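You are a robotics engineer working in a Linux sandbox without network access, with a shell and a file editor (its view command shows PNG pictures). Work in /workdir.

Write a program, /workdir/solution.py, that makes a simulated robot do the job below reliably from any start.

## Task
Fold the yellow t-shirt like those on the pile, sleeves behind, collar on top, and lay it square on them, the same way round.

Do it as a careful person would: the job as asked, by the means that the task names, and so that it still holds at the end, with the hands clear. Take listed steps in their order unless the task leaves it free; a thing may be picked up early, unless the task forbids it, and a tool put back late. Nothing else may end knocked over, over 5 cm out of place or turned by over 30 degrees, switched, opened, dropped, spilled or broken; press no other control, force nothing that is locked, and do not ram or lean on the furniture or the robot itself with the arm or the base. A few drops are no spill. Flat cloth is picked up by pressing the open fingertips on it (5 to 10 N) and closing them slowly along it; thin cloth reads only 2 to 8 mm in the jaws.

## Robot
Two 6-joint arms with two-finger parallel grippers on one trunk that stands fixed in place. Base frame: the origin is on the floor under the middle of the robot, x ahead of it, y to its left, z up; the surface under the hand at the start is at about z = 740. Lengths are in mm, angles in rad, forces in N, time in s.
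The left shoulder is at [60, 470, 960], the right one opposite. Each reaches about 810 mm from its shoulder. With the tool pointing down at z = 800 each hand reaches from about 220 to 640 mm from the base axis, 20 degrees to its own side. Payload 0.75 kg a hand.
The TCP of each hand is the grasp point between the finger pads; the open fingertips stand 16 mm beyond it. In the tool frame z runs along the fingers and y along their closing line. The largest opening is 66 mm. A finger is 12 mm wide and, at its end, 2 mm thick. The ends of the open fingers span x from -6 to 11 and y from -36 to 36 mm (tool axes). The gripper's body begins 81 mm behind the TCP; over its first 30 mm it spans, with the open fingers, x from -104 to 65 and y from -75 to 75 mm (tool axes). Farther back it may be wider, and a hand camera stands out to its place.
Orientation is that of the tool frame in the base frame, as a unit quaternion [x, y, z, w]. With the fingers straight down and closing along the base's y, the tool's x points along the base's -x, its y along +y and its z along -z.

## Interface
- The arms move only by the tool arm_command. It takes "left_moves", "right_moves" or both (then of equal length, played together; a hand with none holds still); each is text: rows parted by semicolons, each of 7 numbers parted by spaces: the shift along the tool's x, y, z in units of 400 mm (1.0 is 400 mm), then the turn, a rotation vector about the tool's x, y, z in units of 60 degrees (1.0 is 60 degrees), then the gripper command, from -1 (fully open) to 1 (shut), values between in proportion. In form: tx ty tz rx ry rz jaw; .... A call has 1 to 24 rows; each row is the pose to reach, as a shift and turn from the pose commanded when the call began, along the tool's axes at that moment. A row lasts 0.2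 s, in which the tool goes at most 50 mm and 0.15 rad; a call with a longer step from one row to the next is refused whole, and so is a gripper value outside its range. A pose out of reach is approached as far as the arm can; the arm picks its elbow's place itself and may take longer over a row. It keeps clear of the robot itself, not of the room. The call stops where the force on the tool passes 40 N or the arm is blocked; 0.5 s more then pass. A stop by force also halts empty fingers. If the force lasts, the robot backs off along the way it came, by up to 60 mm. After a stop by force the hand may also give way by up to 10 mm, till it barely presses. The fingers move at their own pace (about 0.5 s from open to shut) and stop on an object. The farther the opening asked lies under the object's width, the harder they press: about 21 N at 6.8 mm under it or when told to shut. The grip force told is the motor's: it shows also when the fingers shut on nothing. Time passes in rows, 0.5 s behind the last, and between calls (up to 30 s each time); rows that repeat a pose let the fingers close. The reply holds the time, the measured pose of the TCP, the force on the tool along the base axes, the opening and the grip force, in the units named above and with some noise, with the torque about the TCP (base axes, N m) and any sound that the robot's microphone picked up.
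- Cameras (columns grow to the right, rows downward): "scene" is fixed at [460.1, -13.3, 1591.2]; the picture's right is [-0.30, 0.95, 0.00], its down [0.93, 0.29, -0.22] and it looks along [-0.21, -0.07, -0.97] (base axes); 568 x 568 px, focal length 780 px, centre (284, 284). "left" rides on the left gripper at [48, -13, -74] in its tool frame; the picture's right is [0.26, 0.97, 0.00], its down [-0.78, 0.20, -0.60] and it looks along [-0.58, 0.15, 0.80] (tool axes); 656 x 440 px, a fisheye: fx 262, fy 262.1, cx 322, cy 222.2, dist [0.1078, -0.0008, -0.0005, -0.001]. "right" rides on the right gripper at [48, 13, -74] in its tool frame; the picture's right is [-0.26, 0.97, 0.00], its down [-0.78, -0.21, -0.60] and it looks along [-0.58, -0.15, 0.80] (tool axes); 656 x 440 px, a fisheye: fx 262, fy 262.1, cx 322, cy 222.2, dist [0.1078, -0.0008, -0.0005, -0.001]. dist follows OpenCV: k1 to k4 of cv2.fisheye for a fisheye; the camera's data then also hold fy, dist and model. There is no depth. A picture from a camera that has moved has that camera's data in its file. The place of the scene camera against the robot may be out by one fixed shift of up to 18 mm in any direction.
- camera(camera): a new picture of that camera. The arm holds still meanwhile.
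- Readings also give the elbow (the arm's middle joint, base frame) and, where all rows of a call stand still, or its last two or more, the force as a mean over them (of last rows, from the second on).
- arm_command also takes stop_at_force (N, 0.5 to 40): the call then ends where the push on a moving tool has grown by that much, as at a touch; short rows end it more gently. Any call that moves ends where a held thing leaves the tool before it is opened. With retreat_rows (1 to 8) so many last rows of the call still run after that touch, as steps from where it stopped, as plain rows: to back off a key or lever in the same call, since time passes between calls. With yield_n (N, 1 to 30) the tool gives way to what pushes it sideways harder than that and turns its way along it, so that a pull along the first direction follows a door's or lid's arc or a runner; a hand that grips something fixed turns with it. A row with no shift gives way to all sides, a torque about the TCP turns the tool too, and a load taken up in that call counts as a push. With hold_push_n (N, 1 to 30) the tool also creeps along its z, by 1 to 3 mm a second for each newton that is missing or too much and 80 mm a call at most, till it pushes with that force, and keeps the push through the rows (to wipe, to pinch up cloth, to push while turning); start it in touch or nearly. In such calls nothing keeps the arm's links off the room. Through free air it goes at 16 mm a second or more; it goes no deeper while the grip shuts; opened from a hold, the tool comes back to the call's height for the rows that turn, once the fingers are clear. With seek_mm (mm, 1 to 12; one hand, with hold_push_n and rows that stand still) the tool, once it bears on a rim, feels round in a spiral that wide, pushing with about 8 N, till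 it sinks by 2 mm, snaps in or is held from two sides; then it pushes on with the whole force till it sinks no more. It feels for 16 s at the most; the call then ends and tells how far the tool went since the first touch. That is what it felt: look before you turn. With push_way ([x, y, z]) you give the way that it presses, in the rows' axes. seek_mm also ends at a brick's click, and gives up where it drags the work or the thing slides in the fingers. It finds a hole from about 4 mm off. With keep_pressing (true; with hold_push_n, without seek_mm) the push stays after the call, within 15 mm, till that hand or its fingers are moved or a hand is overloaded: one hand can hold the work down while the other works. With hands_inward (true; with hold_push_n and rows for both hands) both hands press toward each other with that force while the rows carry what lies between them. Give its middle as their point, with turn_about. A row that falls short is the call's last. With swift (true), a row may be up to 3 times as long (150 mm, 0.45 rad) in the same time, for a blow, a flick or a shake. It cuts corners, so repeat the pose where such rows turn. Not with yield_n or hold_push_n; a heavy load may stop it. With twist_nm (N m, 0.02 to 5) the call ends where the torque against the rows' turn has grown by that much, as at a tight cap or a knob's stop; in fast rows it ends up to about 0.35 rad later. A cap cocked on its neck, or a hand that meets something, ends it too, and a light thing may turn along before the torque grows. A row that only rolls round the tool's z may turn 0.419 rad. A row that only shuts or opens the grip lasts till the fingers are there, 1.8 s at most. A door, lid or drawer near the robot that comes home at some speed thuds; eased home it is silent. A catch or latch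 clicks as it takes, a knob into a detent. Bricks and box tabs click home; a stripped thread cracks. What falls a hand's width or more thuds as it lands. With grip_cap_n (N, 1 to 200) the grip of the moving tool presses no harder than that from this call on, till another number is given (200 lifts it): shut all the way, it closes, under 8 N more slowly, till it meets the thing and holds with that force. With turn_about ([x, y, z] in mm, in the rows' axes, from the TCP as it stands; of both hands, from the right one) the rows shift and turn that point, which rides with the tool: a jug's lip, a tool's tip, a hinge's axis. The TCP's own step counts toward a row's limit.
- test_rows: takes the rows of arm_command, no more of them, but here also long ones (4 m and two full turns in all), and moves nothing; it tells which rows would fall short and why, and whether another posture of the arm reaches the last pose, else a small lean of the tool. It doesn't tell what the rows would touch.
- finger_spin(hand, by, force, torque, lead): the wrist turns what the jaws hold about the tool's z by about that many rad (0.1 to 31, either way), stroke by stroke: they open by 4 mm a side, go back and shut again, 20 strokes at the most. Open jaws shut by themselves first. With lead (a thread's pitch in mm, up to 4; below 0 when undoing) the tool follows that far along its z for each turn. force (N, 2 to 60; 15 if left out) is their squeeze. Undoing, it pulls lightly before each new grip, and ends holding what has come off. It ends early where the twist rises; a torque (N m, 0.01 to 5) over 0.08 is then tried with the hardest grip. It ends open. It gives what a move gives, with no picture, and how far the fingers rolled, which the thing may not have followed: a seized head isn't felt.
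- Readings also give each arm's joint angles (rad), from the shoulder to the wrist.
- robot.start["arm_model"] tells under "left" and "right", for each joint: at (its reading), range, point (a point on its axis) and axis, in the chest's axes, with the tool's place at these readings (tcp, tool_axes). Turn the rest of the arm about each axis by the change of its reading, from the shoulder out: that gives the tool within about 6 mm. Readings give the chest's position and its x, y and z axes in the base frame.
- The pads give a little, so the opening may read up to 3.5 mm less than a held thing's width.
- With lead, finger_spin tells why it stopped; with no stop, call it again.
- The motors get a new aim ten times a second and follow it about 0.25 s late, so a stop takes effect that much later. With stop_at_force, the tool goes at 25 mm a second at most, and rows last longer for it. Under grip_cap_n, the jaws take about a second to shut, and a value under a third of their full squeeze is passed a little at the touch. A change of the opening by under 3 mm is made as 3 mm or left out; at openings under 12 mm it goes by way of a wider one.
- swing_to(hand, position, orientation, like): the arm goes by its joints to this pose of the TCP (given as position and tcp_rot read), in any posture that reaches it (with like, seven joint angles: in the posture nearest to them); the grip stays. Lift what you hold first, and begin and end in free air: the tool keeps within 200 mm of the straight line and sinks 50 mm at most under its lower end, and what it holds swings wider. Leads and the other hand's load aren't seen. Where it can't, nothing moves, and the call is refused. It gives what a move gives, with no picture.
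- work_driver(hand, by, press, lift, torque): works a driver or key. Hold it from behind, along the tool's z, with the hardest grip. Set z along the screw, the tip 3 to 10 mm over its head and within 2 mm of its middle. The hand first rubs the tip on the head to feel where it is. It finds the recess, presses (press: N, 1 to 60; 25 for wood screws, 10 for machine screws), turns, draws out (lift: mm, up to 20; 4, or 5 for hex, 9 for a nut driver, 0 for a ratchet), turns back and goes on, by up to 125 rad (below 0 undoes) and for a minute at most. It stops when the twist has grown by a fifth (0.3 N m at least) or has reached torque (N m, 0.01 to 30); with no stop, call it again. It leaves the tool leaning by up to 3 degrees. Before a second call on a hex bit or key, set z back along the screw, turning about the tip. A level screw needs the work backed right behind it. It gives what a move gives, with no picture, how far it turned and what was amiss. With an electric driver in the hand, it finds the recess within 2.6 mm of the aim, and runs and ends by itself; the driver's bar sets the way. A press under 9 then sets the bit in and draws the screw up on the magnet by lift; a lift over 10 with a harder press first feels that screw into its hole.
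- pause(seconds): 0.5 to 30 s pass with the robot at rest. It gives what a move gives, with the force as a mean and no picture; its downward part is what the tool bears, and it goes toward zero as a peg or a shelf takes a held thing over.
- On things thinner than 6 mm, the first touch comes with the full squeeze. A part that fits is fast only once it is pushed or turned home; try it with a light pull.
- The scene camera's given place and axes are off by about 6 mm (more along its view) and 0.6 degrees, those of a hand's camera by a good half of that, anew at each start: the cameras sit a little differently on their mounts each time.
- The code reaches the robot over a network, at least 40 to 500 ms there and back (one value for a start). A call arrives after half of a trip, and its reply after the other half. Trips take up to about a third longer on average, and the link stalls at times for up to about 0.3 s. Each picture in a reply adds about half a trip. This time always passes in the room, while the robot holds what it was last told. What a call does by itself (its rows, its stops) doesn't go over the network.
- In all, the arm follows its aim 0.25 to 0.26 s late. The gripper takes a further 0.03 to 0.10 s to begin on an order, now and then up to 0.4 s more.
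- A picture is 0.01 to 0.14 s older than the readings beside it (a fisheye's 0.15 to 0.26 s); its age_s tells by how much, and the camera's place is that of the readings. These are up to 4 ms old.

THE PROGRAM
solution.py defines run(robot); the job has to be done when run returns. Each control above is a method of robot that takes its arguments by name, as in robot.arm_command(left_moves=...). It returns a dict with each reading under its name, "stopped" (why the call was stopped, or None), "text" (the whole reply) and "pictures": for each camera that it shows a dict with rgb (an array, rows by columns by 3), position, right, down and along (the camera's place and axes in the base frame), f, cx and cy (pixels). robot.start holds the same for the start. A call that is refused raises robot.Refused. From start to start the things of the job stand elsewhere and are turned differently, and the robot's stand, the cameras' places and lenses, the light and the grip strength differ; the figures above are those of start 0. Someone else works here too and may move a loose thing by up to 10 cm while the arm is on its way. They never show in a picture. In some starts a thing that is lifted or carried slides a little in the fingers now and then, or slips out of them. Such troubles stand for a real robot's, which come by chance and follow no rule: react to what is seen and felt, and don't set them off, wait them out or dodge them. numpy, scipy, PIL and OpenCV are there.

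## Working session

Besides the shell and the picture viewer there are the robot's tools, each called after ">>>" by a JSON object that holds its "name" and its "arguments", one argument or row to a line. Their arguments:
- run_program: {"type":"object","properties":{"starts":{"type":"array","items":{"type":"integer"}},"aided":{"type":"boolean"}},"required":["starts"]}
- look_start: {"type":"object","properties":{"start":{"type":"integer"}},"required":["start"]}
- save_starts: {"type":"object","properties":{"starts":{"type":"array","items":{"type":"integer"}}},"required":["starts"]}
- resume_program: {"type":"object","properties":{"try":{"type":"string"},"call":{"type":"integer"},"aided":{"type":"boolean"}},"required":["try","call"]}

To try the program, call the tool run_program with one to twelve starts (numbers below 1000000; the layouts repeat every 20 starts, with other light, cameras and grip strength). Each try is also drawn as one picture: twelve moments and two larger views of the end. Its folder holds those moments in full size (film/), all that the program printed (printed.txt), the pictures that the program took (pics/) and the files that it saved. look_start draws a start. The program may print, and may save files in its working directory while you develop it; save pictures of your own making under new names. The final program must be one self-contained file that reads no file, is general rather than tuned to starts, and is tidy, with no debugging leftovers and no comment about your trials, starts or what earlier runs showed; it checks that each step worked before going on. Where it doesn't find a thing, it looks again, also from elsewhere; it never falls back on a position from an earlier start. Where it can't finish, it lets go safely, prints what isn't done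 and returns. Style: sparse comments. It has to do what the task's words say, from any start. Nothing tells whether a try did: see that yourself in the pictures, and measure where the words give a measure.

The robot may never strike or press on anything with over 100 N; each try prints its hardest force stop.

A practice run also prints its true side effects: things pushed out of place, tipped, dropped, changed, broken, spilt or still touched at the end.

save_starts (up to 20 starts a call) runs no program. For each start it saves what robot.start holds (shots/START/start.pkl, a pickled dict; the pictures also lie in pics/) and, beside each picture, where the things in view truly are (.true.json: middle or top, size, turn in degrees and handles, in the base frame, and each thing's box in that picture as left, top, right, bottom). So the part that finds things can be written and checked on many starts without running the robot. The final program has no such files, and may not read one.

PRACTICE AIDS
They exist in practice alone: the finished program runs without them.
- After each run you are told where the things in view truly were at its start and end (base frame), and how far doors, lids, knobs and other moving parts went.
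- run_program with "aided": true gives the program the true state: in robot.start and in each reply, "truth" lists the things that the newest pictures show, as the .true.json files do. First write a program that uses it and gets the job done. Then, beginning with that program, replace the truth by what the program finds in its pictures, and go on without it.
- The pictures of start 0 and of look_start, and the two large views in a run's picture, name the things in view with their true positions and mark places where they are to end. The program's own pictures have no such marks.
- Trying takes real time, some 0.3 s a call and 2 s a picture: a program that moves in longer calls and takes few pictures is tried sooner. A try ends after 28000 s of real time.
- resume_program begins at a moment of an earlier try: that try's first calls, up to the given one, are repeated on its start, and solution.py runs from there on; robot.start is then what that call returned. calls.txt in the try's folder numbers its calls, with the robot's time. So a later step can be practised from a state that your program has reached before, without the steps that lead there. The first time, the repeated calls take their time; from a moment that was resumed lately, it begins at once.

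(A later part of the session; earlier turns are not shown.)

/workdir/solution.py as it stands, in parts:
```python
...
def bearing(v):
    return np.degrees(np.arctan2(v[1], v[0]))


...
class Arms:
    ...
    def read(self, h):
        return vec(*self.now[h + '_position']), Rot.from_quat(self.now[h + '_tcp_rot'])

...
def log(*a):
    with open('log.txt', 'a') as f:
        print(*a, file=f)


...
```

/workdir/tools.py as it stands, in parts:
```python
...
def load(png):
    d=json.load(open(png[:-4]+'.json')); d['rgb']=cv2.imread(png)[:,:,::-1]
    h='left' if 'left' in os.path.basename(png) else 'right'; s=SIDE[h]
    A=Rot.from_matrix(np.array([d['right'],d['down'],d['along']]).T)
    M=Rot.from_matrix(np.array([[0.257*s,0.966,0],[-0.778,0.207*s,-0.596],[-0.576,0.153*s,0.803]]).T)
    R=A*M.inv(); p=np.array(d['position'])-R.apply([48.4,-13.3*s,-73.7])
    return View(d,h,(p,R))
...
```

```bash
cd /workdir; for s in 94 98 103; do echo "== $s"; grep -E "look|lie |trail (left|right)|TROUBLE|flat\?|laid|ODD" runs/058_start$s/log.txt | grep -v edges | sed -E "s/\| l .*//; s/\{'left.*\}//; s/ room .*//; s/ +/ /g" | cut -c1-130 | awk '{printf "%s;", $0} /TROUBLE|laid/{printf "\n"}' | cut -c1-400; echo; done
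```

```text
== 94
[52.1 112s] look 1 open area 26 ; lie [270. -1. 129. 516. 40.] misfit 2.262 shows False up True;[80.2 348s] look 2 trail area 59 ; trail left 202 False;[112.8 688s] look 3 trail area 71 ; trail left 360 True;[133.6 877s] laid 554;
[142.1 925s] look 4 open area 115 ; flat? -129 ring -128 across -167 139 sleeves -257 221 hem [-194. -101. -1.] top [223. 241. 215.]; lie [317. 72. 103. 620. 97.] misfit 0.137 shows True up True;[163.9 1111s] look 5 trail area 79 ; trail right 431 True;[183.9 1346s] laid 554;
[192.0 1399s] look 6 open area 131 ; lie [183. 119. 100. 627. 72.] misfit 0.064 shows False up False;[215.6 1604s] look 7 trail area 92 ; trail right 430 True;[235.6 1797s] laid 572;
[242.5 1826s] look 8 open area 108 ; lie [318. 51. 99. 612. 76.] misfit 0.045 shows True up True;[272.4 2054s] laid 402;
[279.9 2088s] look 9 open area 139 ; flat? -91 ring -91 across -145 164 sleeves -143 265 hem [-213. -239. -243.] top [195. 205. 195.]; ODD None {'right hand out of reach, approached as far as the arm can': "row 19 (row 19: the arm would meet the robot's body; shor; ODD None {'right hand out of reach, approached as far as the arm can': "row 1 (row 1: the arm would meet the robot's body; short ;TROU
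[339.7 2774s] look 10 open area 20 ; lie [ 90. 1. 128. 510. 231.] misfit 3.647 shows False up False;[363.6 3015s] look 11 trail area 59 ; trail left 306 False;[389.3 3207s] look 12 trail area 78 ; trail left 381 True;[409.0 3378s] laid 538;
[422.6 3455s] look 13 open area 68 ; lie [161. 7. 109. 707. 22.] misfit 0.409 shows False up True;[445.7 3582s] look 14 trail area 85 ; trail left 455 True;[463.3 3695s] laid 567;
[470.6 3720s] look 15 open area 107 ; lie [317. 48. 96. 628. 68.] misfit 0.050 shows True up True;[500.6 3912s] laid 402;
[512.8 3962s] look 16 open area 152 ; flat? -93 ring -93 across -163 174 sleeves -158 275 hem [-208. -234. -249.] top [201. 217. 206.]; ODD None {'right hand out of reach, approached as far as the arm can': "row 21 (row 21: the arm would meet the robot's body; shor; ODD None {'right hand out of reach, approached as far as the arm can': "row 1 (row 1: the arm would meet the robot's body; short ;TRO
[582.7 4455s] look 17 open area 21 ; lie [ 90. 1. -86. 285. 131.] misfit 3.262 shows False up False;[605.6 4638s] look 18 trail area 56 ; trail left 247 False;[632.9 4831s] look 19 trail area 70 ; trail left 351 True;[653.3 4976s] laid 550;
[662.0 5016s] look 20 open area 65 ; lie [269. -2. 84. 674. 54.] misfit 0.450 shows False up True;[684.9 5148s] look 21 trail area 102 ; trail left 456 True;[702.7 5289s] laid 566;
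[710.8 5322s] look 22 open area 117 ; flat? -134 ring -133 across -186 135 sleeves -263 228 hem [-166. -87. 7.] top [209. 220. 209.]; lie [320. 65. 100. 621. 81.] misfit 0.059 shows True up True;[741.2 5547s] laid 402;
[748.6 5578s] look 23 open area 158 ; flat? -94 ring -90 across -160 176 sleeves -149 271 hem [-241. -241. -243.] top [213. 224. 212.]; ODD None {'right hand out of reach, approached as far as the arm can': "row 21 (row 21: the arm would meet the robot's body; shor; ODD None {'right hand out of reach, approached as far as the arm can': "row 1 (row 1: the arm would meet the robot's body; short ;TRO
[809.4 5966s] look 24 open area 17 ; lie [269. -1. 20. 468. -27.] misfit 4.564 shows False up True;[833.8 6143s] look 25 trail area 79 ; trail left 275 False;[859.9 6301s] look 26 trail area 85 ; trail left 385 True;[879.5 6417s] laid 549;
[888.5 6450s] look 27 open area 98 ; lie [ 37. 37. 93. 652. 30.] misfit 0.118 shows False up False;[911.6 6628s] look 28 trail area 67 ; trail left 425 True;[930.2 6759s] laid 568;
[938.9 6802s] look 29 open area 106 ; lie [ 46. 44. 101. 620. 93.] misfit 0.052 shows True up True;[962.7 6951s] look 30 trail area 85 ; trail right 430 False;[982.7 7145s] laid 566;
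[995.7 7220s] look 31 open area 112 ; lie [316. 57. 96. 622. 46.] misfit 0.095 shows True up True;[1025.5 7511s] laid 402;
[1032.9 7552s] look 32 open area 154 ; flat? -95 ring -93 across -170 168 sleeves -164 264 hem [-218. -224. -238.] top [215. 228. 214.]; ODD None {'right hand out of reach, approached as far as the arm can': "row 21 (row 21: the arm would meet the robot's body; shor; ODD None {'right hand out of reach, approached as far as the arm can': "row 1 (row 1: the arm would meet the robot's body; short ;TR
[1093.9 8082s] look 33 open area 20 ; lie [165. -0. 176. 435. 297.] misfit 3.681 shows False up True;[1117.0 8295s] look 34 trail area 42 ; trail left 158 False;[1145.0 8541s] look 35 trail area 78 ; trail left 375 True;[1165.4 8736s] laid 566;
[1174.5 8782s] look 36 open area 76 ; lie [127. -21. 88. 680. 106.] misfit 0.314 shows True up False;[1197.8 8914s] look 37 trail area 95 ; trail left 410 True;[1216.6 9035s] laid 559;
[1224.4 9068s] look 38 open area 112 ; lie [ 44. 60. 99. 615. 77.] misfit 0.042 shows False up False;[1247.2 9188s] look 39 trail area 73 ; trail left 429 True;[1265.7 9299s] laid 570;
[1275.3 9339s] look 40 open area 109 ; lie [ 41. 50. 100. 621. 109.] misfit 0.076 shows True up True;[1299.1 9485s] look 41 trail area 82 ; trail right 420 True;[1318.6 9650s] laid 557;
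[1327.7 9686s] look 42 open area 116 ; flat? -133 ring -135 across -185 126 sleeves -269 214 hem [-177. -86. 9.] top [209. 217. 201.]; lie [319. 65. 98. 626. 52.] misfit 0.057 shows True up True;[1358.7 9832s] laid 402;
[1366.2 9851s] look 43 open area 154 ; flat? -97 ring -95 across -169 163 sleeves -157 269 hem [-232. -236. -238.] top [205. 216. 206.]; ODD None {'right hand out of reach, approached as far as the arm can': "row 20 (row 20: the arm would meet the robot's body; shor; ODD None {'right hand out of reach, approached as far as the arm can': "row 3 (row 3: the arm would meet the robot's body; short ;TR
[1428.0 10185s] look 44 open area 19 ; lie [ 90. 0. -127. 310. 209.] misfit 3.786 shows False up False;[1451.7 10330s] look 45 trail area 15 ; trail left 42 False; ODD stopped in row 5 (left hand): the held thing left the tool; the commanded pose is now the {'stopped in row 5 (left hand)': 't; ODD stopped in row 5 (left hand): the held thing left the tool; the commanded pose is now the {'stopped i
[1479.9 10523s] look 46 open area 23 ; lie [ 90. 1. -65. 328. 438.] misfit 2.859 shows False up False;[1510.2 10719s] look 47 trail area 47 ; trail left 29 False;[1539.5 10884s] look 48 trail area 73 ; trail left 428 True;[1558.3 10975s] laid 558;
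[1566.0 10995s] look 49 open area 85 ;TROUBLE late;

== 98
[46.2 112s] look 0 open area 26 ; lie [270. -1. 137. 534. 77.] misfit 2.311 shows False up True;[76.2 361s] look 1 trail area 95 ; trail left 334 False;[103.7 591s] look 2 trail area 90 ; trail left 389 True;[125.1 783s] laid 543;
[133.1 828s] look 3 open area 102 ; lie [244. 36. 96. 638. 37.] misfit 0.080 shows False up True;[166.7 1135s] laid 402;
[175.3 1175s] look 4 open area 157 ; lie [ 91. 157. -89. 269. 66.] misfit 0.037 shows False up False;[200.1 1417s] look 5 trail area 81 ; trail left 308 True;[227.5 1659s] look 6 trail area 89 ; trail left 409 True;[249.1 1840s] laid 563;
[257.6 1877s] look 7 open area 75 ; lie [227. 4. 102. 657. 65.] misfit 0.314 shows False up True;[283.2 2051s] look 8 trail area 86 ; trail left 390 True;[304.9 2283s] laid 550;
[313.2 2347s] look 9 open area 95 ; lie [238. 22. 95. 644. 37.] misfit 0.100 shows False up True;[336.5 2574s] look 10 trail area 71 ; trail right 459 True;[357.2 2789s] laid 565;
[365.0 2826s] look 11 open area 112 ; lie [321. 52. 98. 615. 60.] misfit 0.057 shows False up False;[387.3 2976s] look 12 trail area 95 ; trail right 458 True;[408.0 3124s] laid 559;
[416.6 3161s] look 13 open area 113 ; lie [317. 60. 98. 607. 56.] misfit 0.047 shows True up True;[449.9 3404s] laid 402;
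[458.6 3431s] look 14 open area 149 ; flat? -92 ring -84 across -152 176 sleeves -151 275 hem [-209. -231. -253.] top [196. 208. 204.]; ODD None {'right hand out of reach, approached as far as the arm can': "row 13 (row 13: the arm would meet the robot's body; shor; ODD None {'right hand out of reach, approached as far as the arm can': "row 2 (row 2: the arm would meet the robot's body; short ;TRO
[511.2 3767s] look 15 open area 18 ; lie [270. -2. 80. 544. 95.] misfit 3.942 shows False up True;[537.4 3958s] look 16 trail area 47 ; trail left 154 False;[566.9 4145s] look 17 trail area 71 ; trail left 470 True;[585.7 4252s] laid 579;
[593.7 4278s] look 18 open area 107 ; lie [320. 43. 97. 611. 82.] misfit 0.058 shows False up False;[616.0 4398s] look 19 trail area 96 ; trail right 458 True;[636.8 4547s] laid 570;
[645.3 4593s] look 20 open area 116 ; lie [317. 61. 100. 614. 86.] misfit 0.051 shows True up True;[678.4 4784s] laid 402;
[686.8 4813s] look 21 open area 153 ; flat? -93 ring -94 across -167 158 sleeves -167 263 hem [-221. -239. -251.] top [212. 216. 204.]; ODD None {'right hand out of reach, approached as far as the arm can': "row 13 (row 13: the arm would meet the robot's body; shor; ODD None {'right hand out of reach, approached as far as the arm can': "row 2 (row 2: the arm would meet the robot's body; short ;TRO
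[739.0 5172s] look 22 open area 19 ; lie [270. -1. -21. 366. 38.] misfit 3.519 shows False up True;[764.6 5369s] look 23 trail area 56 ; trail left 296 False;[792.1 5564s] look 24 trail area 96 ; trail left 360 True; ODD stopped in row 1 (right hand): the held thing left the tool; the commanded pose is now the {'stopped in row 1 (right hand)': ;TROUBLE stopped in row 1 (right hand): the held thing
[831.5 5810s] look 25 open area 17 ; lie [270. -1. 125. 560. 206.] misfit 4.561 shows False up True;[857.4 6036s] look 26 trail area 57 ; trail left 210 False;[886.7 6221s] look 27 trail area 67 ; trail left 419 True;[907.4 6351s] laid 551;
[916.4 6379s] look 28 open area 93 ; lie [ 97. 8. 104. 628. 80.] misfit 0.138 shows False up True;[939.0 6544s] look 29 trail area 83 ; trail right 432 True;[960.6 6699s] laid 568;
[969.9 6733s] look 30 open area 100 ; lie [277. -11. 103. 630. 103.] misfit 0.124 shows False up False;[992.4 6866s] look 31 trail area 68 ; trail right 383 True;[1015.9 7074s] laid 548;
[1030.0 7143s] look 32 open area 104 ; lie [115. 39. 98. 657. 37.] misfit 0.104 shows False up False;[1056.4 7382s] look 33 trail area 81 ; trail left 397 True; ODD stopped in row 1 (right hand): the held thing left the tool; the commanded pose is now the {'stopped in row 1 (right hand)': ;TROUBLE stopped in row 1 (right hand): the held thing left the tool; the commanded pose is now the measured o
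[1095.2 7723s] look 34 open area 26 ; lie [ 90. 1. 117. 536. 175.] misfit 2.347 shows False up False;[1120.6 7923s] look 35 trail area 80 ; trail left 343 False;[1148.5 8138s] look 36 trail area 97 ; trail left 385 True;[1169.6 8299s] laid 553;
[1177.4 8332s] look 37 open area 110 ; lie [320. 57. 95. 626. 63.] misfit 0.095 shows True up True;[1210.8 8570s] laid 402;
[1219.3 8610s] look 38 open area 141 ; lie [ 90. 138. -92. 272. 69.] misfit 0.069 shows True up True;[1254.7 8832s] laid 402;
[1263.6 8860s] look 39 open area 142 ; lie [ 93. 128. -92. 278. 71.] misfit 0.063 shows True up True;[1288.5 8981s] look 40 trail area 111 ; trail right 437 True;[1310.3 9114s] laid 579;
[1320.0 9142s] look 41 open area 112 ; lie [318. 58. 95. 638. 26.] misfit 0.095 shows True up True;[1352.7 9308s] laid 402;
[1361.5 9336s] look 42 open area 158 ; flat? -95 ring -91 across -164 170 sleeves -156 275 hem [-236. -239. -235.] top [209. 220. 217.]; ODD None {'right hand out of reach, approached as far as the arm can': "row 22 (row 22: the arm would meet the robot's body; shor; ODD None {'right hand out of reach, approached as far as the arm can': "row 1 (row 1: the arm would meet the robot's body; short ;TR
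[1426.7 9670s] look 43 open area 18 ; lie [270. -1. -2. 402. 13.] misfit 3.793 shows False up True;[1452.2 9795s] look 44 trail area 66 ; trail left 385 False;[1473.8 9942s] laid 553;
[1482.9 9970s] look 45 open area 107 ; lie [318. 52. 101. 610. 123.] misfit 0.092 shows False up False;[1505.5 10064s] look 46 trail area 76 ; trail right 415 True;[1527.1 10172s] laid 551;
[1535.6 10201s] look 47 open area 106 ;TROUBLE late;

== 103
[49.6 126s] look 1 open area 29 ; lie [270. -1. 121. 580. 147.] misfit 1.967 shows False up True;[76.9 335s] look 2 trail area 83 ; trail left 319 False;[101.8 549s] look 3 trail area 74 ; trail left 398 True; ODD stopped in row 1 (left hand): the held thing left the tool; the commanded pose is now the {'stopped in row 1 (left hand)': 't;TROUBLE stopped in row 1 (left hand): the held thing left th
[136.2 859s] look 4 open area 24 ; lie [270. -2. -55. 319. 15.] misfit 2.720 shows False up True;[158.4 1129s] look 5 trail area 66 ; trail left 225 False;[189.9 1452s] look 6 trail area 92 ; trail left 400 True;[209.6 1631s] laid 567;
[216.7 1670s] look 7 open area 110 ; flat? -3 ring -35 across -217 129 sleeves -284 184 hem [-90. -71. -16.] top [204. 178. 176.]; lie [ 46. 49. 97. 636. 71.] misfit 0.068 shows True up True;[240.1 1861s] look 8 trail area 80 ; trail right 437 True;[259.6 2016s] laid 564;
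[266.6 2045s] look 9 open area 118 ; flat? -126 ring -126 across -178 131 sleeves -264 225 hem [-207. -99. 5.] top [209. 217. 201.]; lie [318. 69. 103. 628. 84.] misfit 0.064 shows True up True;[297.8 2334s] laid 402;
[304.6 2363s] look 10 open area 156 ; flat? -97 ring -94 across -165 168 sleeves -161 275 hem [-225. -230. -238.] top [204. 222. 214.]; ODD None {'right hand out of reach, approached as far as the arm can': "row 21 (row 21: the arm would meet the robot's body; shor; ODD None {'right hand out of reach, approached as far as the arm can': "row 1 (row 1: the arm would meet the robot's body; short ;TRO
[363.6 2962s] look 11 open area 21 ; lie [270. -1. 150. 470. 222.] misfit 3.127 shows False up True;[387.6 3141s] look 12 trail area 72 ; trail left 258 False;[413.5 3304s] look 13 trail area 86 ; trail left 409 True;[431.8 3431s] laid 547;
[439.0 3458s] look 14 open area 101 ; lie [ 42. 42. 101. 637. 58.] misfit 0.072 shows False up False;[461.5 3565s] look 15 trail area 76 ; trail left 442 True;[479.4 3678s] laid 578;
[486.7 3703s] look 16 open area 119 ; lie [ 43. 64. 98. 628. 94.] misfit 0.073 shows True up True;[510.0 3848s] look 17 trail area 80 ; trail right 452 True;[528.9 3975s] laid 561;
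[535.6 4001s] look 18 open area 118 ; lie [319. 67. 98. 629. 43.] misfit 0.077 shows True up True;[567.1 4186s] laid 402;
[578.8 4235s] look 19 open area 155 ; flat? -95 ring -92 across -171 172 sleeves -163 271 hem [-227. -224. -245.] top [216. 220. 211.]; ODD None {'right hand out of reach, approached as far as the arm can': "row 20 (row 20: the arm would meet the robot's body; shor; ODD None {'right hand out of reach, approached as far as the arm can': "row 1 (row 1: the arm would meet the robot's body; short ;TRO
[636.3 4638s] look 20 open area 13 ; lie [ 90. 1. 84. 575. 134.] misfit 5.690 shows False up False;[659.5 4797s] look 21 trail area 61 ; trail left 265 False;[684.5 4976s] look 22 trail area 86 ; trail left 413 True;[702.8 5121s] laid 548;
[710.1 5149s] look 23 open area 66 ; lie [ 29. -2. 106. 680. 66.] misfit 0.504 shows True up True;[732.5 5287s] look 24 trail area 95 ; trail left 452 True;[749.9 5414s] laid 567;
[756.7 5437s] look 25 open area 113 ; lie [319. 55. 98. 617. 80.] misfit 0.056 shows False up False;[777.1 5573s] look 26 trail area 107 ; trail right 448 True;[795.8 5732s] laid 563;
[802.8 5762s] look 27 open area 112 ; lie [318. 57. 98. 621. 60.] misfit 0.053 shows True up True;[833.7 5931s] laid 402;
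[840.5 5955s] look 28 open area 157 ; flat? -93 ring -90 across -160 171 sleeves -160 270 hem [-234. -249. -255.] top [198. 205. 196.]; ODD None {'right hand out of reach, approached as far as the arm can': "row 21 (row 21: the arm would meet the robot's body; shor; ODD None {'right hand out of reach, approached as far as the arm can': "row 1 (row 1: the arm would meet the robot's body; short ;TRO
[898.8 6306s] look 29 open area 18 ; lie [ -0. 12. 40. 524. -0.] misfit 4.443 shows False up False;[922.5 6524s] look 30 trail area 61 ; trail left 186 False;[953.3 6735s] look 31 trail area 77 ; trail left 441 True;[971.1 6873s] laid 575;
[978.5 6909s] look 32 open area 117 ; lie [322. 67. 97. 622. 77.] misfit 0.076 shows False up False;[998.2 7042s] look 33 trail area 78 ; trail right 405 True;[1018.3 7209s] laid 576;
[1025.3 7252s] look 34 open area 106 ; lie [318. 45. 101. 619. 78.] misfit 0.058 shows True up True;[1056.0 7551s] laid 402;
[1063.0 7585s] look 35 open area 148 ; flat? -96 ring -93 across -154 164 sleeves -150 265 hem [-224. -245. -267.] top [199. 205. 197.]; ODD None {'right hand out of reach, approached as far as the arm can': "row 21 (row 21: the arm would meet the robot's body; shor; ODD None {'right hand out of reach, approached as far as the arm can': "row 1 (row 1: the arm would meet the robot's body; short ;TR
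[1121.4 8075s] look 36 open area 21 ; lie [270. -1. 67. 517. 61.] misfit 3.171 shows False up True;[1145.1 8297s] look 37 trail area 68 ; trail left 279 False;[1170.4 8499s] look 38 trail area 75 ; trail left 398 True;[1189.3 8653s] laid 558;
[1197.0 8679s] look 39 open area 105 ; lie [ 36. 47. 96. 649. 37.] misfit 0.095 shows False up False;[1219.6 8801s] look 40 trail area 71 ; trail left 453 True;[1236.8 8909s] laid 552;
[1244.2 8932s] look 41 open area 115 ; lie [ 40. 62. 98. 625. 78.] misfit 0.055 shows True up True;[1267.3 9080s] look 42 trail area 85 ; trail right 462 True;[1285.8 9196s] laid 567;
[1292.9 9222s] look 43 open area 121 ; flat? -128 ring -128 across -220 129 sleeves -271 249 hem [-207. -104. 4.] top [212. 219. 205.]; lie [319. 73. 101. 622. 64.] misfit 0.073 shows True up True;[1324.3 9385s] laid 402;
[1331.1 9405s] look 44 open area 162 ; flat? -95 ring -93 across -167 175 sleeves -160 272 hem [-238. -244. -248.] top [214. 220. 208.]; ODD None {'right hand out of reach, approached as far as the arm can': "row 20 (row 20: the arm would meet the robot's body; shor; ODD None {'right hand out of reach, approached as far as the arm can': "row 1 (row 1: the arm would meet the robot's body; short ;TR
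[1389.7 9723s] look 45 open area 22 ; lie [270. -4. 85. 526. 97.] misfit 2.984 shows False up True;[1413.8 9867s] look 46 trail area 50 ; trail left 211 False;[1440.0 10001s] look 47 trail area 78 ; trail left 423 True;[1458.3 10109s] laid 561;
[1465.9 10131s] look 48 open area 121 ; lie [ 41. 75. 98. 630. 76.] misfit 0.061 shows False up False;[1488.1 10221s] look 49 trail area 87 ; trail left 441 True;[1505.7 10313s] laid 575;
[1512.9 10332s] look 50 open area 105 ;TROUBLE late;
```

```bash
cd /workdir && python recs.py 058 94,98,103 open 12 0.5 2>&1 | tail -3
```

```text
80
```

View /workdir/v/m.png

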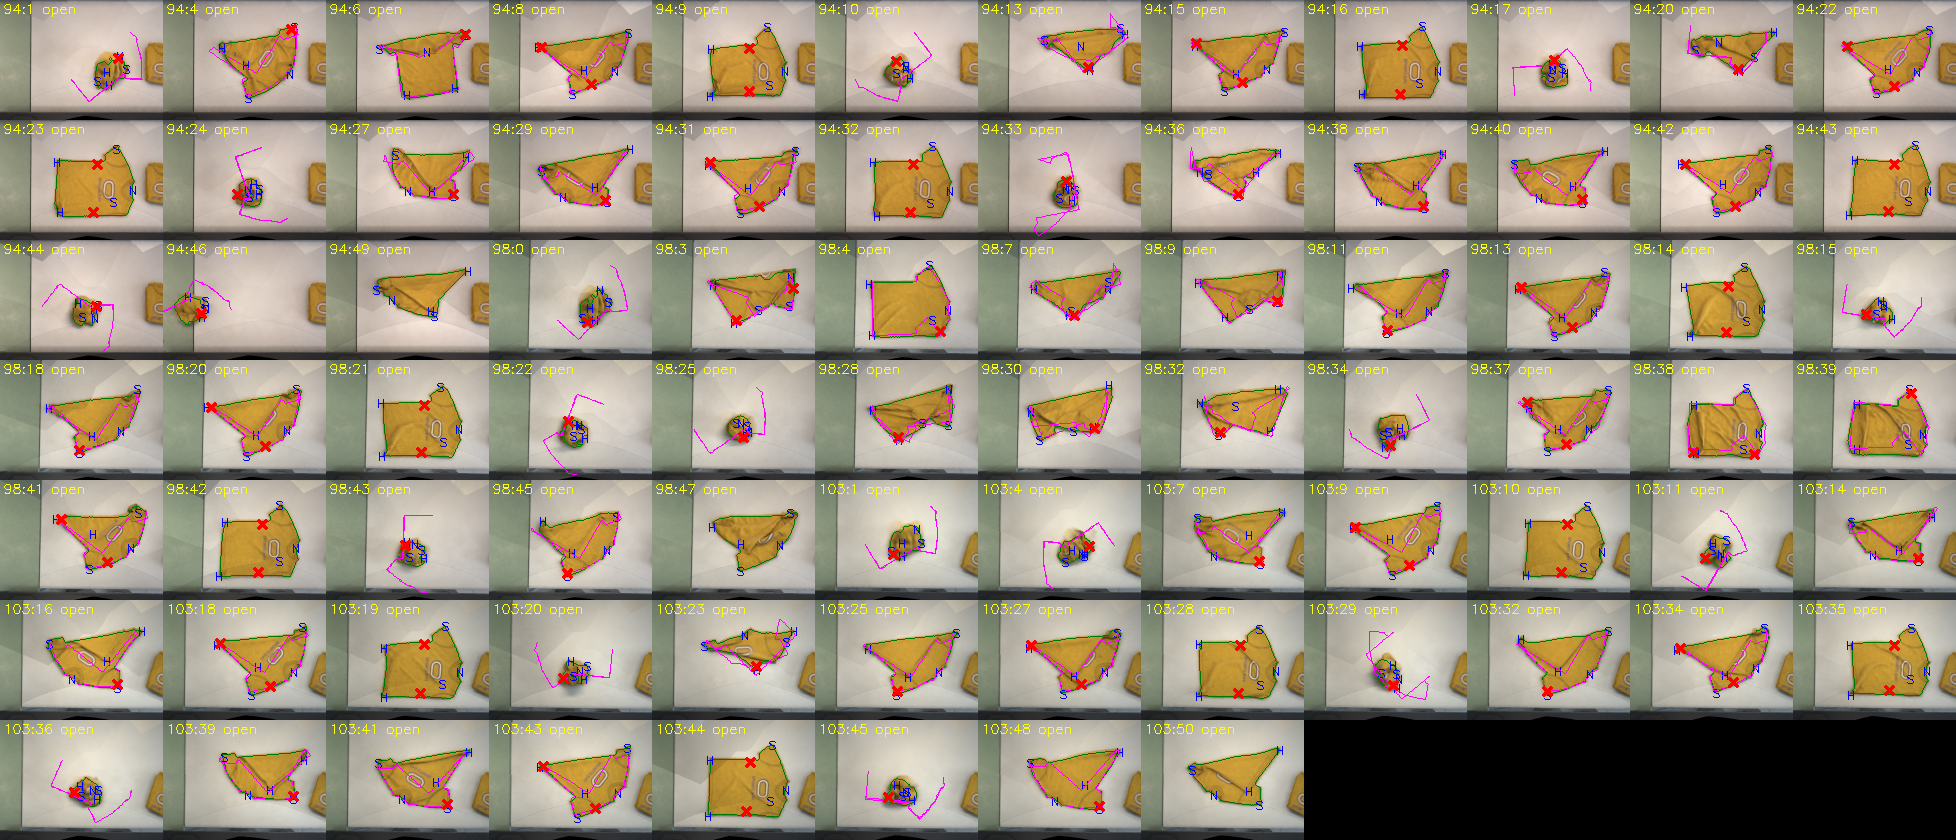

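```bash
cd /workdir && grep -h -A4 -B3 "would meet" runs/058_start103/log.txt | grep -v own | cut -c1-330 | head -24; for s in 93 94 98 102 103; do echo == $s; grep -h "would meet" runs/058_start$s/log.txt | sed -E "s/.*arm can': //" | cut -c1-200; done; grep -c "would meet" runs/05[4-8]_*/log.txt | grep -v ":0"; grep -h "edges" runs/058_*/log.txt; sed -n 1,5p runs/058_start103/calls.txt
```

```text
[313.4 2415s] pinched | l [583  47 745] d[13 -4 26] F[-1  1 12] w6.6 | r [294  74 743] d[ 3  2 13] F[ 5  7 15] w6.0
   ODD None {'right hand out of reach, approached as far as the arm can': "row 21 (row 21: the arm would meet the robot's body; short by 1.0 mm and 0.07 rad)"}
   ODD None {'right hand out of reach, approached as far as the arm can': "row 1 (row 1: the arm would meet the robot's body; short by 1.0 mm and 0.087 rad)"}
TROUBLE an arm did not get to its place
   SWING , 1.6, 5.2] | right_moment: [0.06, -0.25, 0.02] | right_grip_width: 23.8 | right_grip_force: 0.0 | right_joint angles: [0.339, -0.403, 0.0, 1.642, -0.03, 1.726, 0.325] | right_elbow: [1.1, -490.9, 1259.2] | chest position: [-0.2, 0.0, 960.0] | chest axes: [[1.0, -0.0001, 0.0], [0.0001, 1.0, 0.0], [0.0, 0.0, 1.0]]
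   SWING .7, 1.6] | right_moment: [0.02, -0.09, -0.01] | right_grip_width: 23.8 | right_grip_force: 0.0 | right_joint angles: [0.335, -0.408, 0.0, 1.649, -0.028, 1.728, 0.326] | right_elbow: [-1.0, -491.0, 1258.8] | chest position: [-0.2, 0.0, 960.0] | chest axes: [[1.0, 0.0001, 0.0], [-0.0001, 1.0, 0.0], [0.0, 0.0, 1.0]]
[363.6 2962s] look 11 open area 21 | l [ 268  299 1234] d[-2 -2  0] F[ 4 -4  7] w0.0 | r [ 268 -125 1228] d[-2  5 -7] F[2 7 6] w0.0
--
[587.2 4268s] pinched | l [580  60 745] d[ 9 -1 21] F[-5  4 13] w4.6 | r [287  72 743] d[ 7  2 12] F[ -6 -13  12] w6.1
   ODD None {'right hand out of reach, approached as far as the arm can': "row 20 (row 20: the arm would meet the robot's body; short by 1.0 mm and 0.105 rad)"}
   ODD None {'right hand out of reach, approached as far as the arm can': "row 1 (row 1: the arm would meet the robot's body; short by 2.0 mm and 0.087 rad)"}
TROUBLE an arm did not get to its place
   SWING 3.1, 5.0] | right_moment: [0.04, -0.24, -0.01] | right_grip_width: 24.1 | right_grip_force: 0.1 | right_joint angles: [0.335, -0.403, 0.0, 1.642, -0.026, 1.724, 0.323] | right_elbow: [1.0, -490.9, 1259.0] | chest position: [-0.2, 0.0, 960.0] | chest axes: [[1.0, -0.0001, 0.0], [0.0001, 1.0, 0.0], [0.0, 0.0, 1.0]]
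   SWING .4, 2.0] | right_moment: [-0.05, -0.02, 0.01] | right_grip_width: 24.1 | right_grip_force: 0.0 | right_joint angles: [0.333, -0.407, 0.0, 1.649, -0.024, 1.726, 0.325] | right_elbow: [-1.1, -490.9, 1259.1] | chest position: [-0.2, 0.0, 960.0] | chest axes: [[1.0, 0.0001, 0.0], [-0.0001, 1.0, 0.0], [0.0, 0.0, 1.0]]
[636.3 4638s] look 20 open area 13 | l [ 268  299 1233] d[-2 -1 -1] F[ 3 -4  6] w0.0 | r [ 268 -125 1223] d[ -2   5 -12] F[-1 -2 -5] w0.0
--
[849.3 5980s] pinched | l [575  55 745] d[10  0 23] F[ 6 -6 14] w3.0 | r [290  57 744] d[ 4  2 12] F[ -7 -15  12] w7.0
   ODD None {'right hand out of reach, approached as far as the arm can': "row 21 (row 21: the arm would meet the robot's body; short by 2.0 mm and 0.14 rad)"}
   ODD None {'right hand out of reach, approached as far as the arm can': "row 1 (row 1: the arm would meet the robot's body; short by 2.0 mm and 0.087 rad)"}
TROUBLE an arm did not get to its place
   SWING .5, 1.7, 4.9] | right_moment: [0.02, -0.23, 0.0] | right_grip_width: 23.8 | right_grip_force: 0.1 | right_joint angles: [0.337, -0.4, 0.0, 1.641, -0.028, 1.728, 0.328] | right_elbow: [1.9, -491.1, 1260.1] | chest position: [-0.2, 0.0, 960.0] | chest axes: [[1.0, -0.0001, 0.0], [0.0001, 1.0, 0.0], [0.0, 0.0, 1.0]]
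   SWING 1.1, 1.1] | right_moment: [-0.04, -0.08, 0.06] | right_grip_width: 23.8 | right_grip_force: 0.1 | right_joint angles: [0.335, -0.403, 0.0, 1.646, -0.028, 1.731, 0.328] | right_elbow: [1.1, -491.0, 1259.0] | chest position: [-0.2, 0.0, 960.0] | chest axes: [[1.0, 0.0001, 0.0], [-0.0001, 1.0, 0.0], [0.0, 0.0, 1.0]]
[898.8 6306s] look 29 open area 18 | l [ 269  298 1233] d[-1 -3 -1] F[ 4 -4  6] w0.0 | r [ 267 -127 1227] d[-3  3 -8] F[-2 -3 -7] w0.0
--
== 93
"row 20 (row 20: the arm would meet the robot's body; short by 1.0 mm and 0.105 rad)"}
"row 1 (row 1: the arm would meet the robot's body; short by 2.0 mm and 0.105 rad)"}
"row 23 (row 23: the arm would meet the robot's body; short by 1.0 mm and 0.122 rad)"}
"row 1 (row 1: the arm would meet the robot's body; short by 3.0 mm and 0.087 rad)"}
== 94
"row 19 (row 19: the arm would meet the robot's body; short by 2.0 mm and 0.14 rad)"}
"row 1 (row 1: the arm would meet the robot's body; short by 1.0 mm and 0.087 rad)"}
"row 21 (row 21: the arm would meet the robot's body; short by 2.0 mm and 0.175 rad)"}
"row 1 (row 1: the arm would meet the robot's body; short by 3.0 mm and 0.087 rad)"}
"row 21 (row 21: the arm would meet the robot's body; short by 1.0 mm and 0.14 rad)"}
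"row 1 (row 1: the arm would meet the robot's body; short by 2.0 mm and 0.087 rad)"}
"row 21 (row 21: the arm would meet the robot's body; short by 2.0 mm and 0.122 rad)"}
"row 1 (row 1: the arm would meet the robot's body; short by 2.0 mm and 0.087 rad)"}
"row 20 (row 20: the arm would meet the robot's body; short by 1.0 mm and 0.105 rad)"}
"row 3 (row 3: the arm would meet the robot's body; short by 3.0 mm and 0.14 rad)"}
== 98
"row 13 (row 13: the arm would meet the robot's body; short by 2.0 mm and 0.122 rad)"}
"row 2 (row 2: the arm would meet the robot's body; short by 4.0 mm and 0.07 rad)"}
"row 13 (row 13: the arm would meet the robot's body; short by 2.0 mm and 0.105 rad)"}
"row 2 (row 2: the arm would meet the robot's body; short by 5.0 mm and 0.052 rad)"}
"row 22 (row 22: the arm would meet the robot's body; short by 2.0 mm and 0.14 rad)"}
"row 1 (row 1: the arm would meet the robot's body; short by 3.0 mm and 0.087 rad)"}
== 102
"row 22 (row 22: the arm would meet the robot's body; short by 2.0 mm and 0.157 rad)"}
"row 1 (row 1: the arm would meet the robot's body; short by 2.0 mm and 0.087 rad)"}
"row 24 (row 24: the arm would meet the robot's body; short by 1.0 mm and 0.122 rad)"}
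"row 1 (row 1: the arm would meet the robot's body; short by 2.0 mm and 0.07 rad)"}
"row 22 (row 22: the arm would meet the robot's body; short by 1.0 mm and 0.105 rad)"}
"row 1 (row 1: the arm would meet the robot's body; short by 3.0 mm and 0.087 rad)"}
"row 18 (row 18: the arm would meet the robot's body; short by 2.0 mm and 0.14 rad)"}
"row 1 (row 1: the arm would meet the robot's body; short by 2.0 mm and 0.087 rad)"}
== 103
"row 21 (row 21: the arm would meet the robot's body; short by 1.0 mm and 0.07 rad)"}
"row 1 (row 1: the arm would meet the robot's body; short by 1.0 mm and 0.087 rad)"}
"row 20 (row 20: the arm would meet the robot's body; short by 1.0 mm and 0.105 rad)"}
"row 1 (row 1: the arm would meet the robot's body; short by 2.0 mm and 0.087 rad)"}
"row 21 (row 21: the arm would meet the robot's body; short by 2.0 mm and 0.14 rad)"}
"row 1 (row 1: the arm would meet the robot's body; short by 2.0 mm and 0.087 rad)"}
"row 21 (row 21: the arm would meet the robot's body; short by 2.0 mm and 0.157 rad)"}
"row 1 (row 1: the arm would meet the robot's body; short by 2.0 mm and 0.087 rad)"}
"row 20 (row 20: the arm would meet the robot's body; short by 1.0 mm and 0.105 rad)"}
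"row 1 (row 1: the arm would meet the robot's body; short by 1.0 mm and 0.087 rad)"}
runs/054_start49/log.txt:1
runs/058_start102/log.txt:8
runs/058_start103/log.txt:10
runs/058_start93/log.txt:4
runs/058_start94/log.txt:10
runs/058_start98/log.txt:6
edges [ 194.  890.  414. -721.]
edges [ 194.  889.  411. -724.]
edges [ 204.  842.  463. -674.]
edges [ 201.  899.  519. -622.]
edges [ 175.  845.  564. -572.]
edges [ 212.  848.  612. -518.]
edges [ 209.  845.  464. -500.]
edges [ 172.  841.  462. -673.]
edges [ 171.  844.  469. -671.]
edges [ 189.  898.  414. -722.]
edges [ 196.  889.  415. -717.]
edges [ 209.  843.  464. -831.]
1 3.4 s arm_command
2 3.5 s camera
3 3.6 s camera
4 5.1 s arm_command
5 5.1 s camera
```

```bash
cd /workdir && cat > /tmp/t.py <<'E'
import sys,pickle,os,re,glob
sys.path.insert(0,'/workdir'); os.chdir('/tmp')
import solution as S, numpy as np
def sent(d):
    out=[]; f=open(d+'/sent.pkl','rb')
    while True:
        try: out.append(pickle.load(f))
        except EOFError: return out
def desc(p,q):
    r=S.Rot.from_quat(q); z=r.apply(S.UP); y=r.apply((0,1,0)); x=r.apply((1,0,0))
    return f"{(p+16*z).round()} lean {np.degrees(np.arccos(-z[2])):.0f}@{S.bearing(z):.0f} y@{S.bearing(y):.0f}"
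for d in sorted(glob.glob('/workdir/runs/058_*'))+sorted(glob.glob('/workdir/runs/057_*')):
    L=open(d+'/log.txt').read().splitlines(); Z=sent(d); n=0
    for i,l in enumerate(L):
        if 'flat?' in l and i+1<len(L) and ' down |' in L[i+1]:
            k=i+1
            while k<len(L) and not any(t in L[k] for t in ('halved','TROUBLE','TRY 0')): k+=1
            t=float(re.findall(r'[\d.]+',[x for x in L[i:k] if 'pinched' in x][-1])[0]); n+=1
            if n>2: break
            print(d[-12:],L[k][:20],l.split()[1])
            for c,s,j in [z for z in Z if t-0.1<z[0]<t+42][:(7 if d[-3:] in ('103','t94') and n==1 else 3)]:
                print('     ',round(c-t,1),desc(*s['right']))
E
python /tmp/t.py 2>&1 | head -120; awk '$2>312 && $2<366' runs/058_start103/calls.txt
```

```text
058_start100 [261.9 2018s] halved -93
      0.0 [301.  61. 731.] lean 10@163 y@87
      5.7 [440. -19. 948.] lean 10@61 y@136
      8.8 [272. 151. 751.] lean 19@87 y@138
058_start101 [287.1 2109s] halved -96
      0.0 [306.  63. 730.] lean 12@154 y@80
      5.8 [443. -13. 950.] lean 12@66 y@133
      9.1 [275. 157. 754.] lean 21@88 y@135
058_start102 TROUBLE an arm did n -96
      0.0 [287.  89. 724.] lean 11@132 y@82
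      5.7 [430.   5. 940.] lean 12@60 y@134
      8.5 [268. 163. 754.] lean 22@85 y@136
058_start102 TROUBLE an arm did n -96
      0.0 [293.  73. 726.] lean 10@150 y@82
      5.5 [441.  -6. 950.] lean 13@59 y@132
      8.6 [268. 163. 754.] lean 22@85 y@134
058_start103 TROUBLE an arm did n -97
      0.0 [286.  79. 733.] lean 11@147 y@81
      5.4 [436.  -7. 949.] lean 12@64 y@133
      8.4 [265. 160. 753.] lean 21@88 y@135
      13.8 [414.  14. 928.] lean 11@71 y@133
      17.6 [264. 160. 752.] lean 20@65 y@180
      23.3 [458. -28. 971.] lean 13@58 y@133
      31.1 [271. 153. 963.] lean 29@63 y@-174
058_start103 TROUBLE an arm did n -95
      0.0 [275.  77. 733.] lean 11@157 y@84
      5.5 [414.  14. 928.] lean 11@71 y@133
      8.0 [265. 160. 753.] lean 21@88 y@134
/058_start92 [241.2 1662s] halved -83
      0.0 [299.  59. 722.] lean 8@167 y@97
      5.6 [400.  25. 905.] lean 9@62 y@135
      8.1 [273. 152. 750.] lean 19@83 y@137
/058_start93 [491.8 3510s] halved -94
      0.0 [301.  64. 718.] lean 7@158 y@89
      5.6 [427. -12. 935.] lean 8@43 y@137
      8.6 [268. 147. 746.] lean 17@81 y@140
/058_start93 TROUBLE an arm did n -97
      0.0 [307.  55. 727.] lean 8@173 y@86
      5.7 [416.  -2. 924.] lean 7@48 y@135
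      8.4 [268. 147. 746.] lean 17@82 y@138
/058_start94 TROUBLE an arm did n -91
      0.0 [293.  55. 726.] lean 8@-174 y@92
      5.5 [418.   7. 928.] lean 9@50 y@137
      8.1 [266. 156. 751.] lean 19@81 y@140
      13.8 [380.  44. 880.] lean 9@61 y@137
      17.2 [267. 156. 752.] lean 19@58 y@180
      22.7 [439. -14. 949.] lean 10@45 y@137
      30.2 [274. 150. 963.] lean 28@57 y@-174
/058_start94 TROUBLE an arm did n -93
      0.0 [278.  63. 730.] lean 8@-177 y@90
      5.5 [418.   7. 928.] lean 9@52 y@135
      8.2 [266. 156. 751.] lean 19@82 y@138
/058_start95 [432.8 3499s] halved -95
      0.0 [295.  58. 726.] lean 11@169 y@84
      5.8 [432.  -9. 937.] lean 10@64 y@136
      8.9 [276. 151. 750.] lean 19@87 y@137
/058_start95 [1039.3 6814s] halve -96
      0.0 [295.  70. 733.] lean 11@153 y@83
      5.8 [443. -19. 947.] lean 10@62 y@134
      9.0 [276. 151. 750.] lean 19@87 y@136
/058_start96 [226.5 1668s] halved -92
      0.0 [291.  58. 722.] lean 9@176 y@88
      6.0 [433. -11. 937.] lean 9@52 y@134
      9.0 [276. 150. 749.] lean 19@82 y@136
/058_start97 [365.7 3130s] halved -93
      0.0 [299.  59. 724.] lean 9@169 y@83
      5.9 [433. -11. 937.] lean 9@52 y@130
      9.0 [275. 150. 750.] lean 19@82 y@133
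/058_start97 [924.2 6259s] halved -92
      0.0 [302.  53. 729.] lean 9@173 y@84
      5.7 [433. -11. 937.] lean 9@53 y@129
      8.7 [275. 150. 750.] lean 19@83 y@132
/058_start98 TROUBLE an arm did n -92
      0.0 [283.  74. 732.] lean 9@159 y@87
      5.7 [415.  23. 929.] lean 13@62 y@135
      8.5 [261. 169. 754.] lean 22@84 y@137
/058_start98 TROUBLE an arm did n -93
      0.0 [286.  82. 732.] lean 10@146 y@86
      5.6 [415.  23. 929.] lean 13@64 y@133
      8.4 [261. 169. 754.] lean 23@85 y@135
/058_start99 [214.9 1914s] halved -94
      0.0 [287.  74. 732.] lean 13@153 y@84
      5.7 [452. -37. 969.] lean 11@68 y@135
      9.3 [265. 151. 751.] lean 19@95 y@135
/057_start80 TRY 0 A 194.0 -145.0 -93
      0.0 [307.  63. 723.] lean 10@153 y@88
      5.5 [441. -21. 942.] lean 9@60 y@137
      8.5 [268. 152. 751.] lean 19@88 y@139
/057_start81 TRY 0 D 168.0 -155.0 -93
      0.0 [304.  73. 724.] lean 12@142 y@84
      5.7 [463. -33. 972.] lean 13@58 y@134
      9.5 [273. 158. 755.] lean 21@88 y@136
/057_start82 TRY 0 A 207.0 -128.0 -93
      0.0 [282.  77. 726.] lean 10@154 y@85
      5.7 [426.   8. 918.] lean 11@63 y@134
      8.3 [269. 162. 753.] lean 22@85 y@136
/057_start83 TRY 0 C 191.0 -155.0 -86
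      0.0 [280.  78. 720.] lean 11@151 y@93
      5.6 [449. -20. 979.] lean 14@58 y@135
      9.2 [262. 161. 752.] lean 21@88 y@137
/057_start84 TRY 0 A 191.0 -166.0 -89
      0.0 [293.  55. 720.] lean 11@172 y@91
      5.5 [446. -29. 941.] lean 9@61 y@136
      8.5 [277. 147. 750.] lean 18@88 y@138
/057_start85 TRY 0 B 191.0 -119.0 -92
      0.0 [295.  64. 720.] lean 9@161 y@89
      5.7 [403.  15. 944.] lean 11@60 y@136
      8.6 [270. 149. 749.] lean 18@84 y@138
/057_start86 TRY 0 B 154.0 -140.0 -90
      0.0 [286.  64. 728.] lean 13@165 y@85
      5.5 [403.  18. 945.] lean 12@79 y@131
      8.3 [273. 151. 750.] lean 20@92 y@132
/057_start88 TRY 0 C 129.0 -129.0 -93
      0.0 [286.  75. 723.] lean 11@151 y@87
      5.6 [ 480.  -51. 1034.] lean 20@49 y@136
      9.9 [264. 161. 754.] lean 21@88 y@138
/057_start89 TRY 0 D 230.0 -149.0 -94
      0.0 [300.  64. 725.] lean 9@159 y@85
      6.1 [433.  -4. 937.] lean 11@57 y@131
      8.9 [273. 156. 750.] lean 20@84 y@134
174 313.4 s arm_command
175 318.8 s arm_command
176 321.8 s arm_command
177 327.2 s arm_command
178 331.0 s arm_command
179 336.7 s arm_command
180 341.5 s arm_command
181 342.4 s arm_command
182 344.5 s arm_command
183 346.6 s swing_to
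184 352.0 s arm_command
185 356.4 s arm_command
186 358.2 s arm_command
187 359.8 s swing_to
188 361.8 s arm_command
189 361.8 s camera
190 362.0 s camera
191 363.6 s arm_command
192 363.7 s camera
193 363.8 s camera
```

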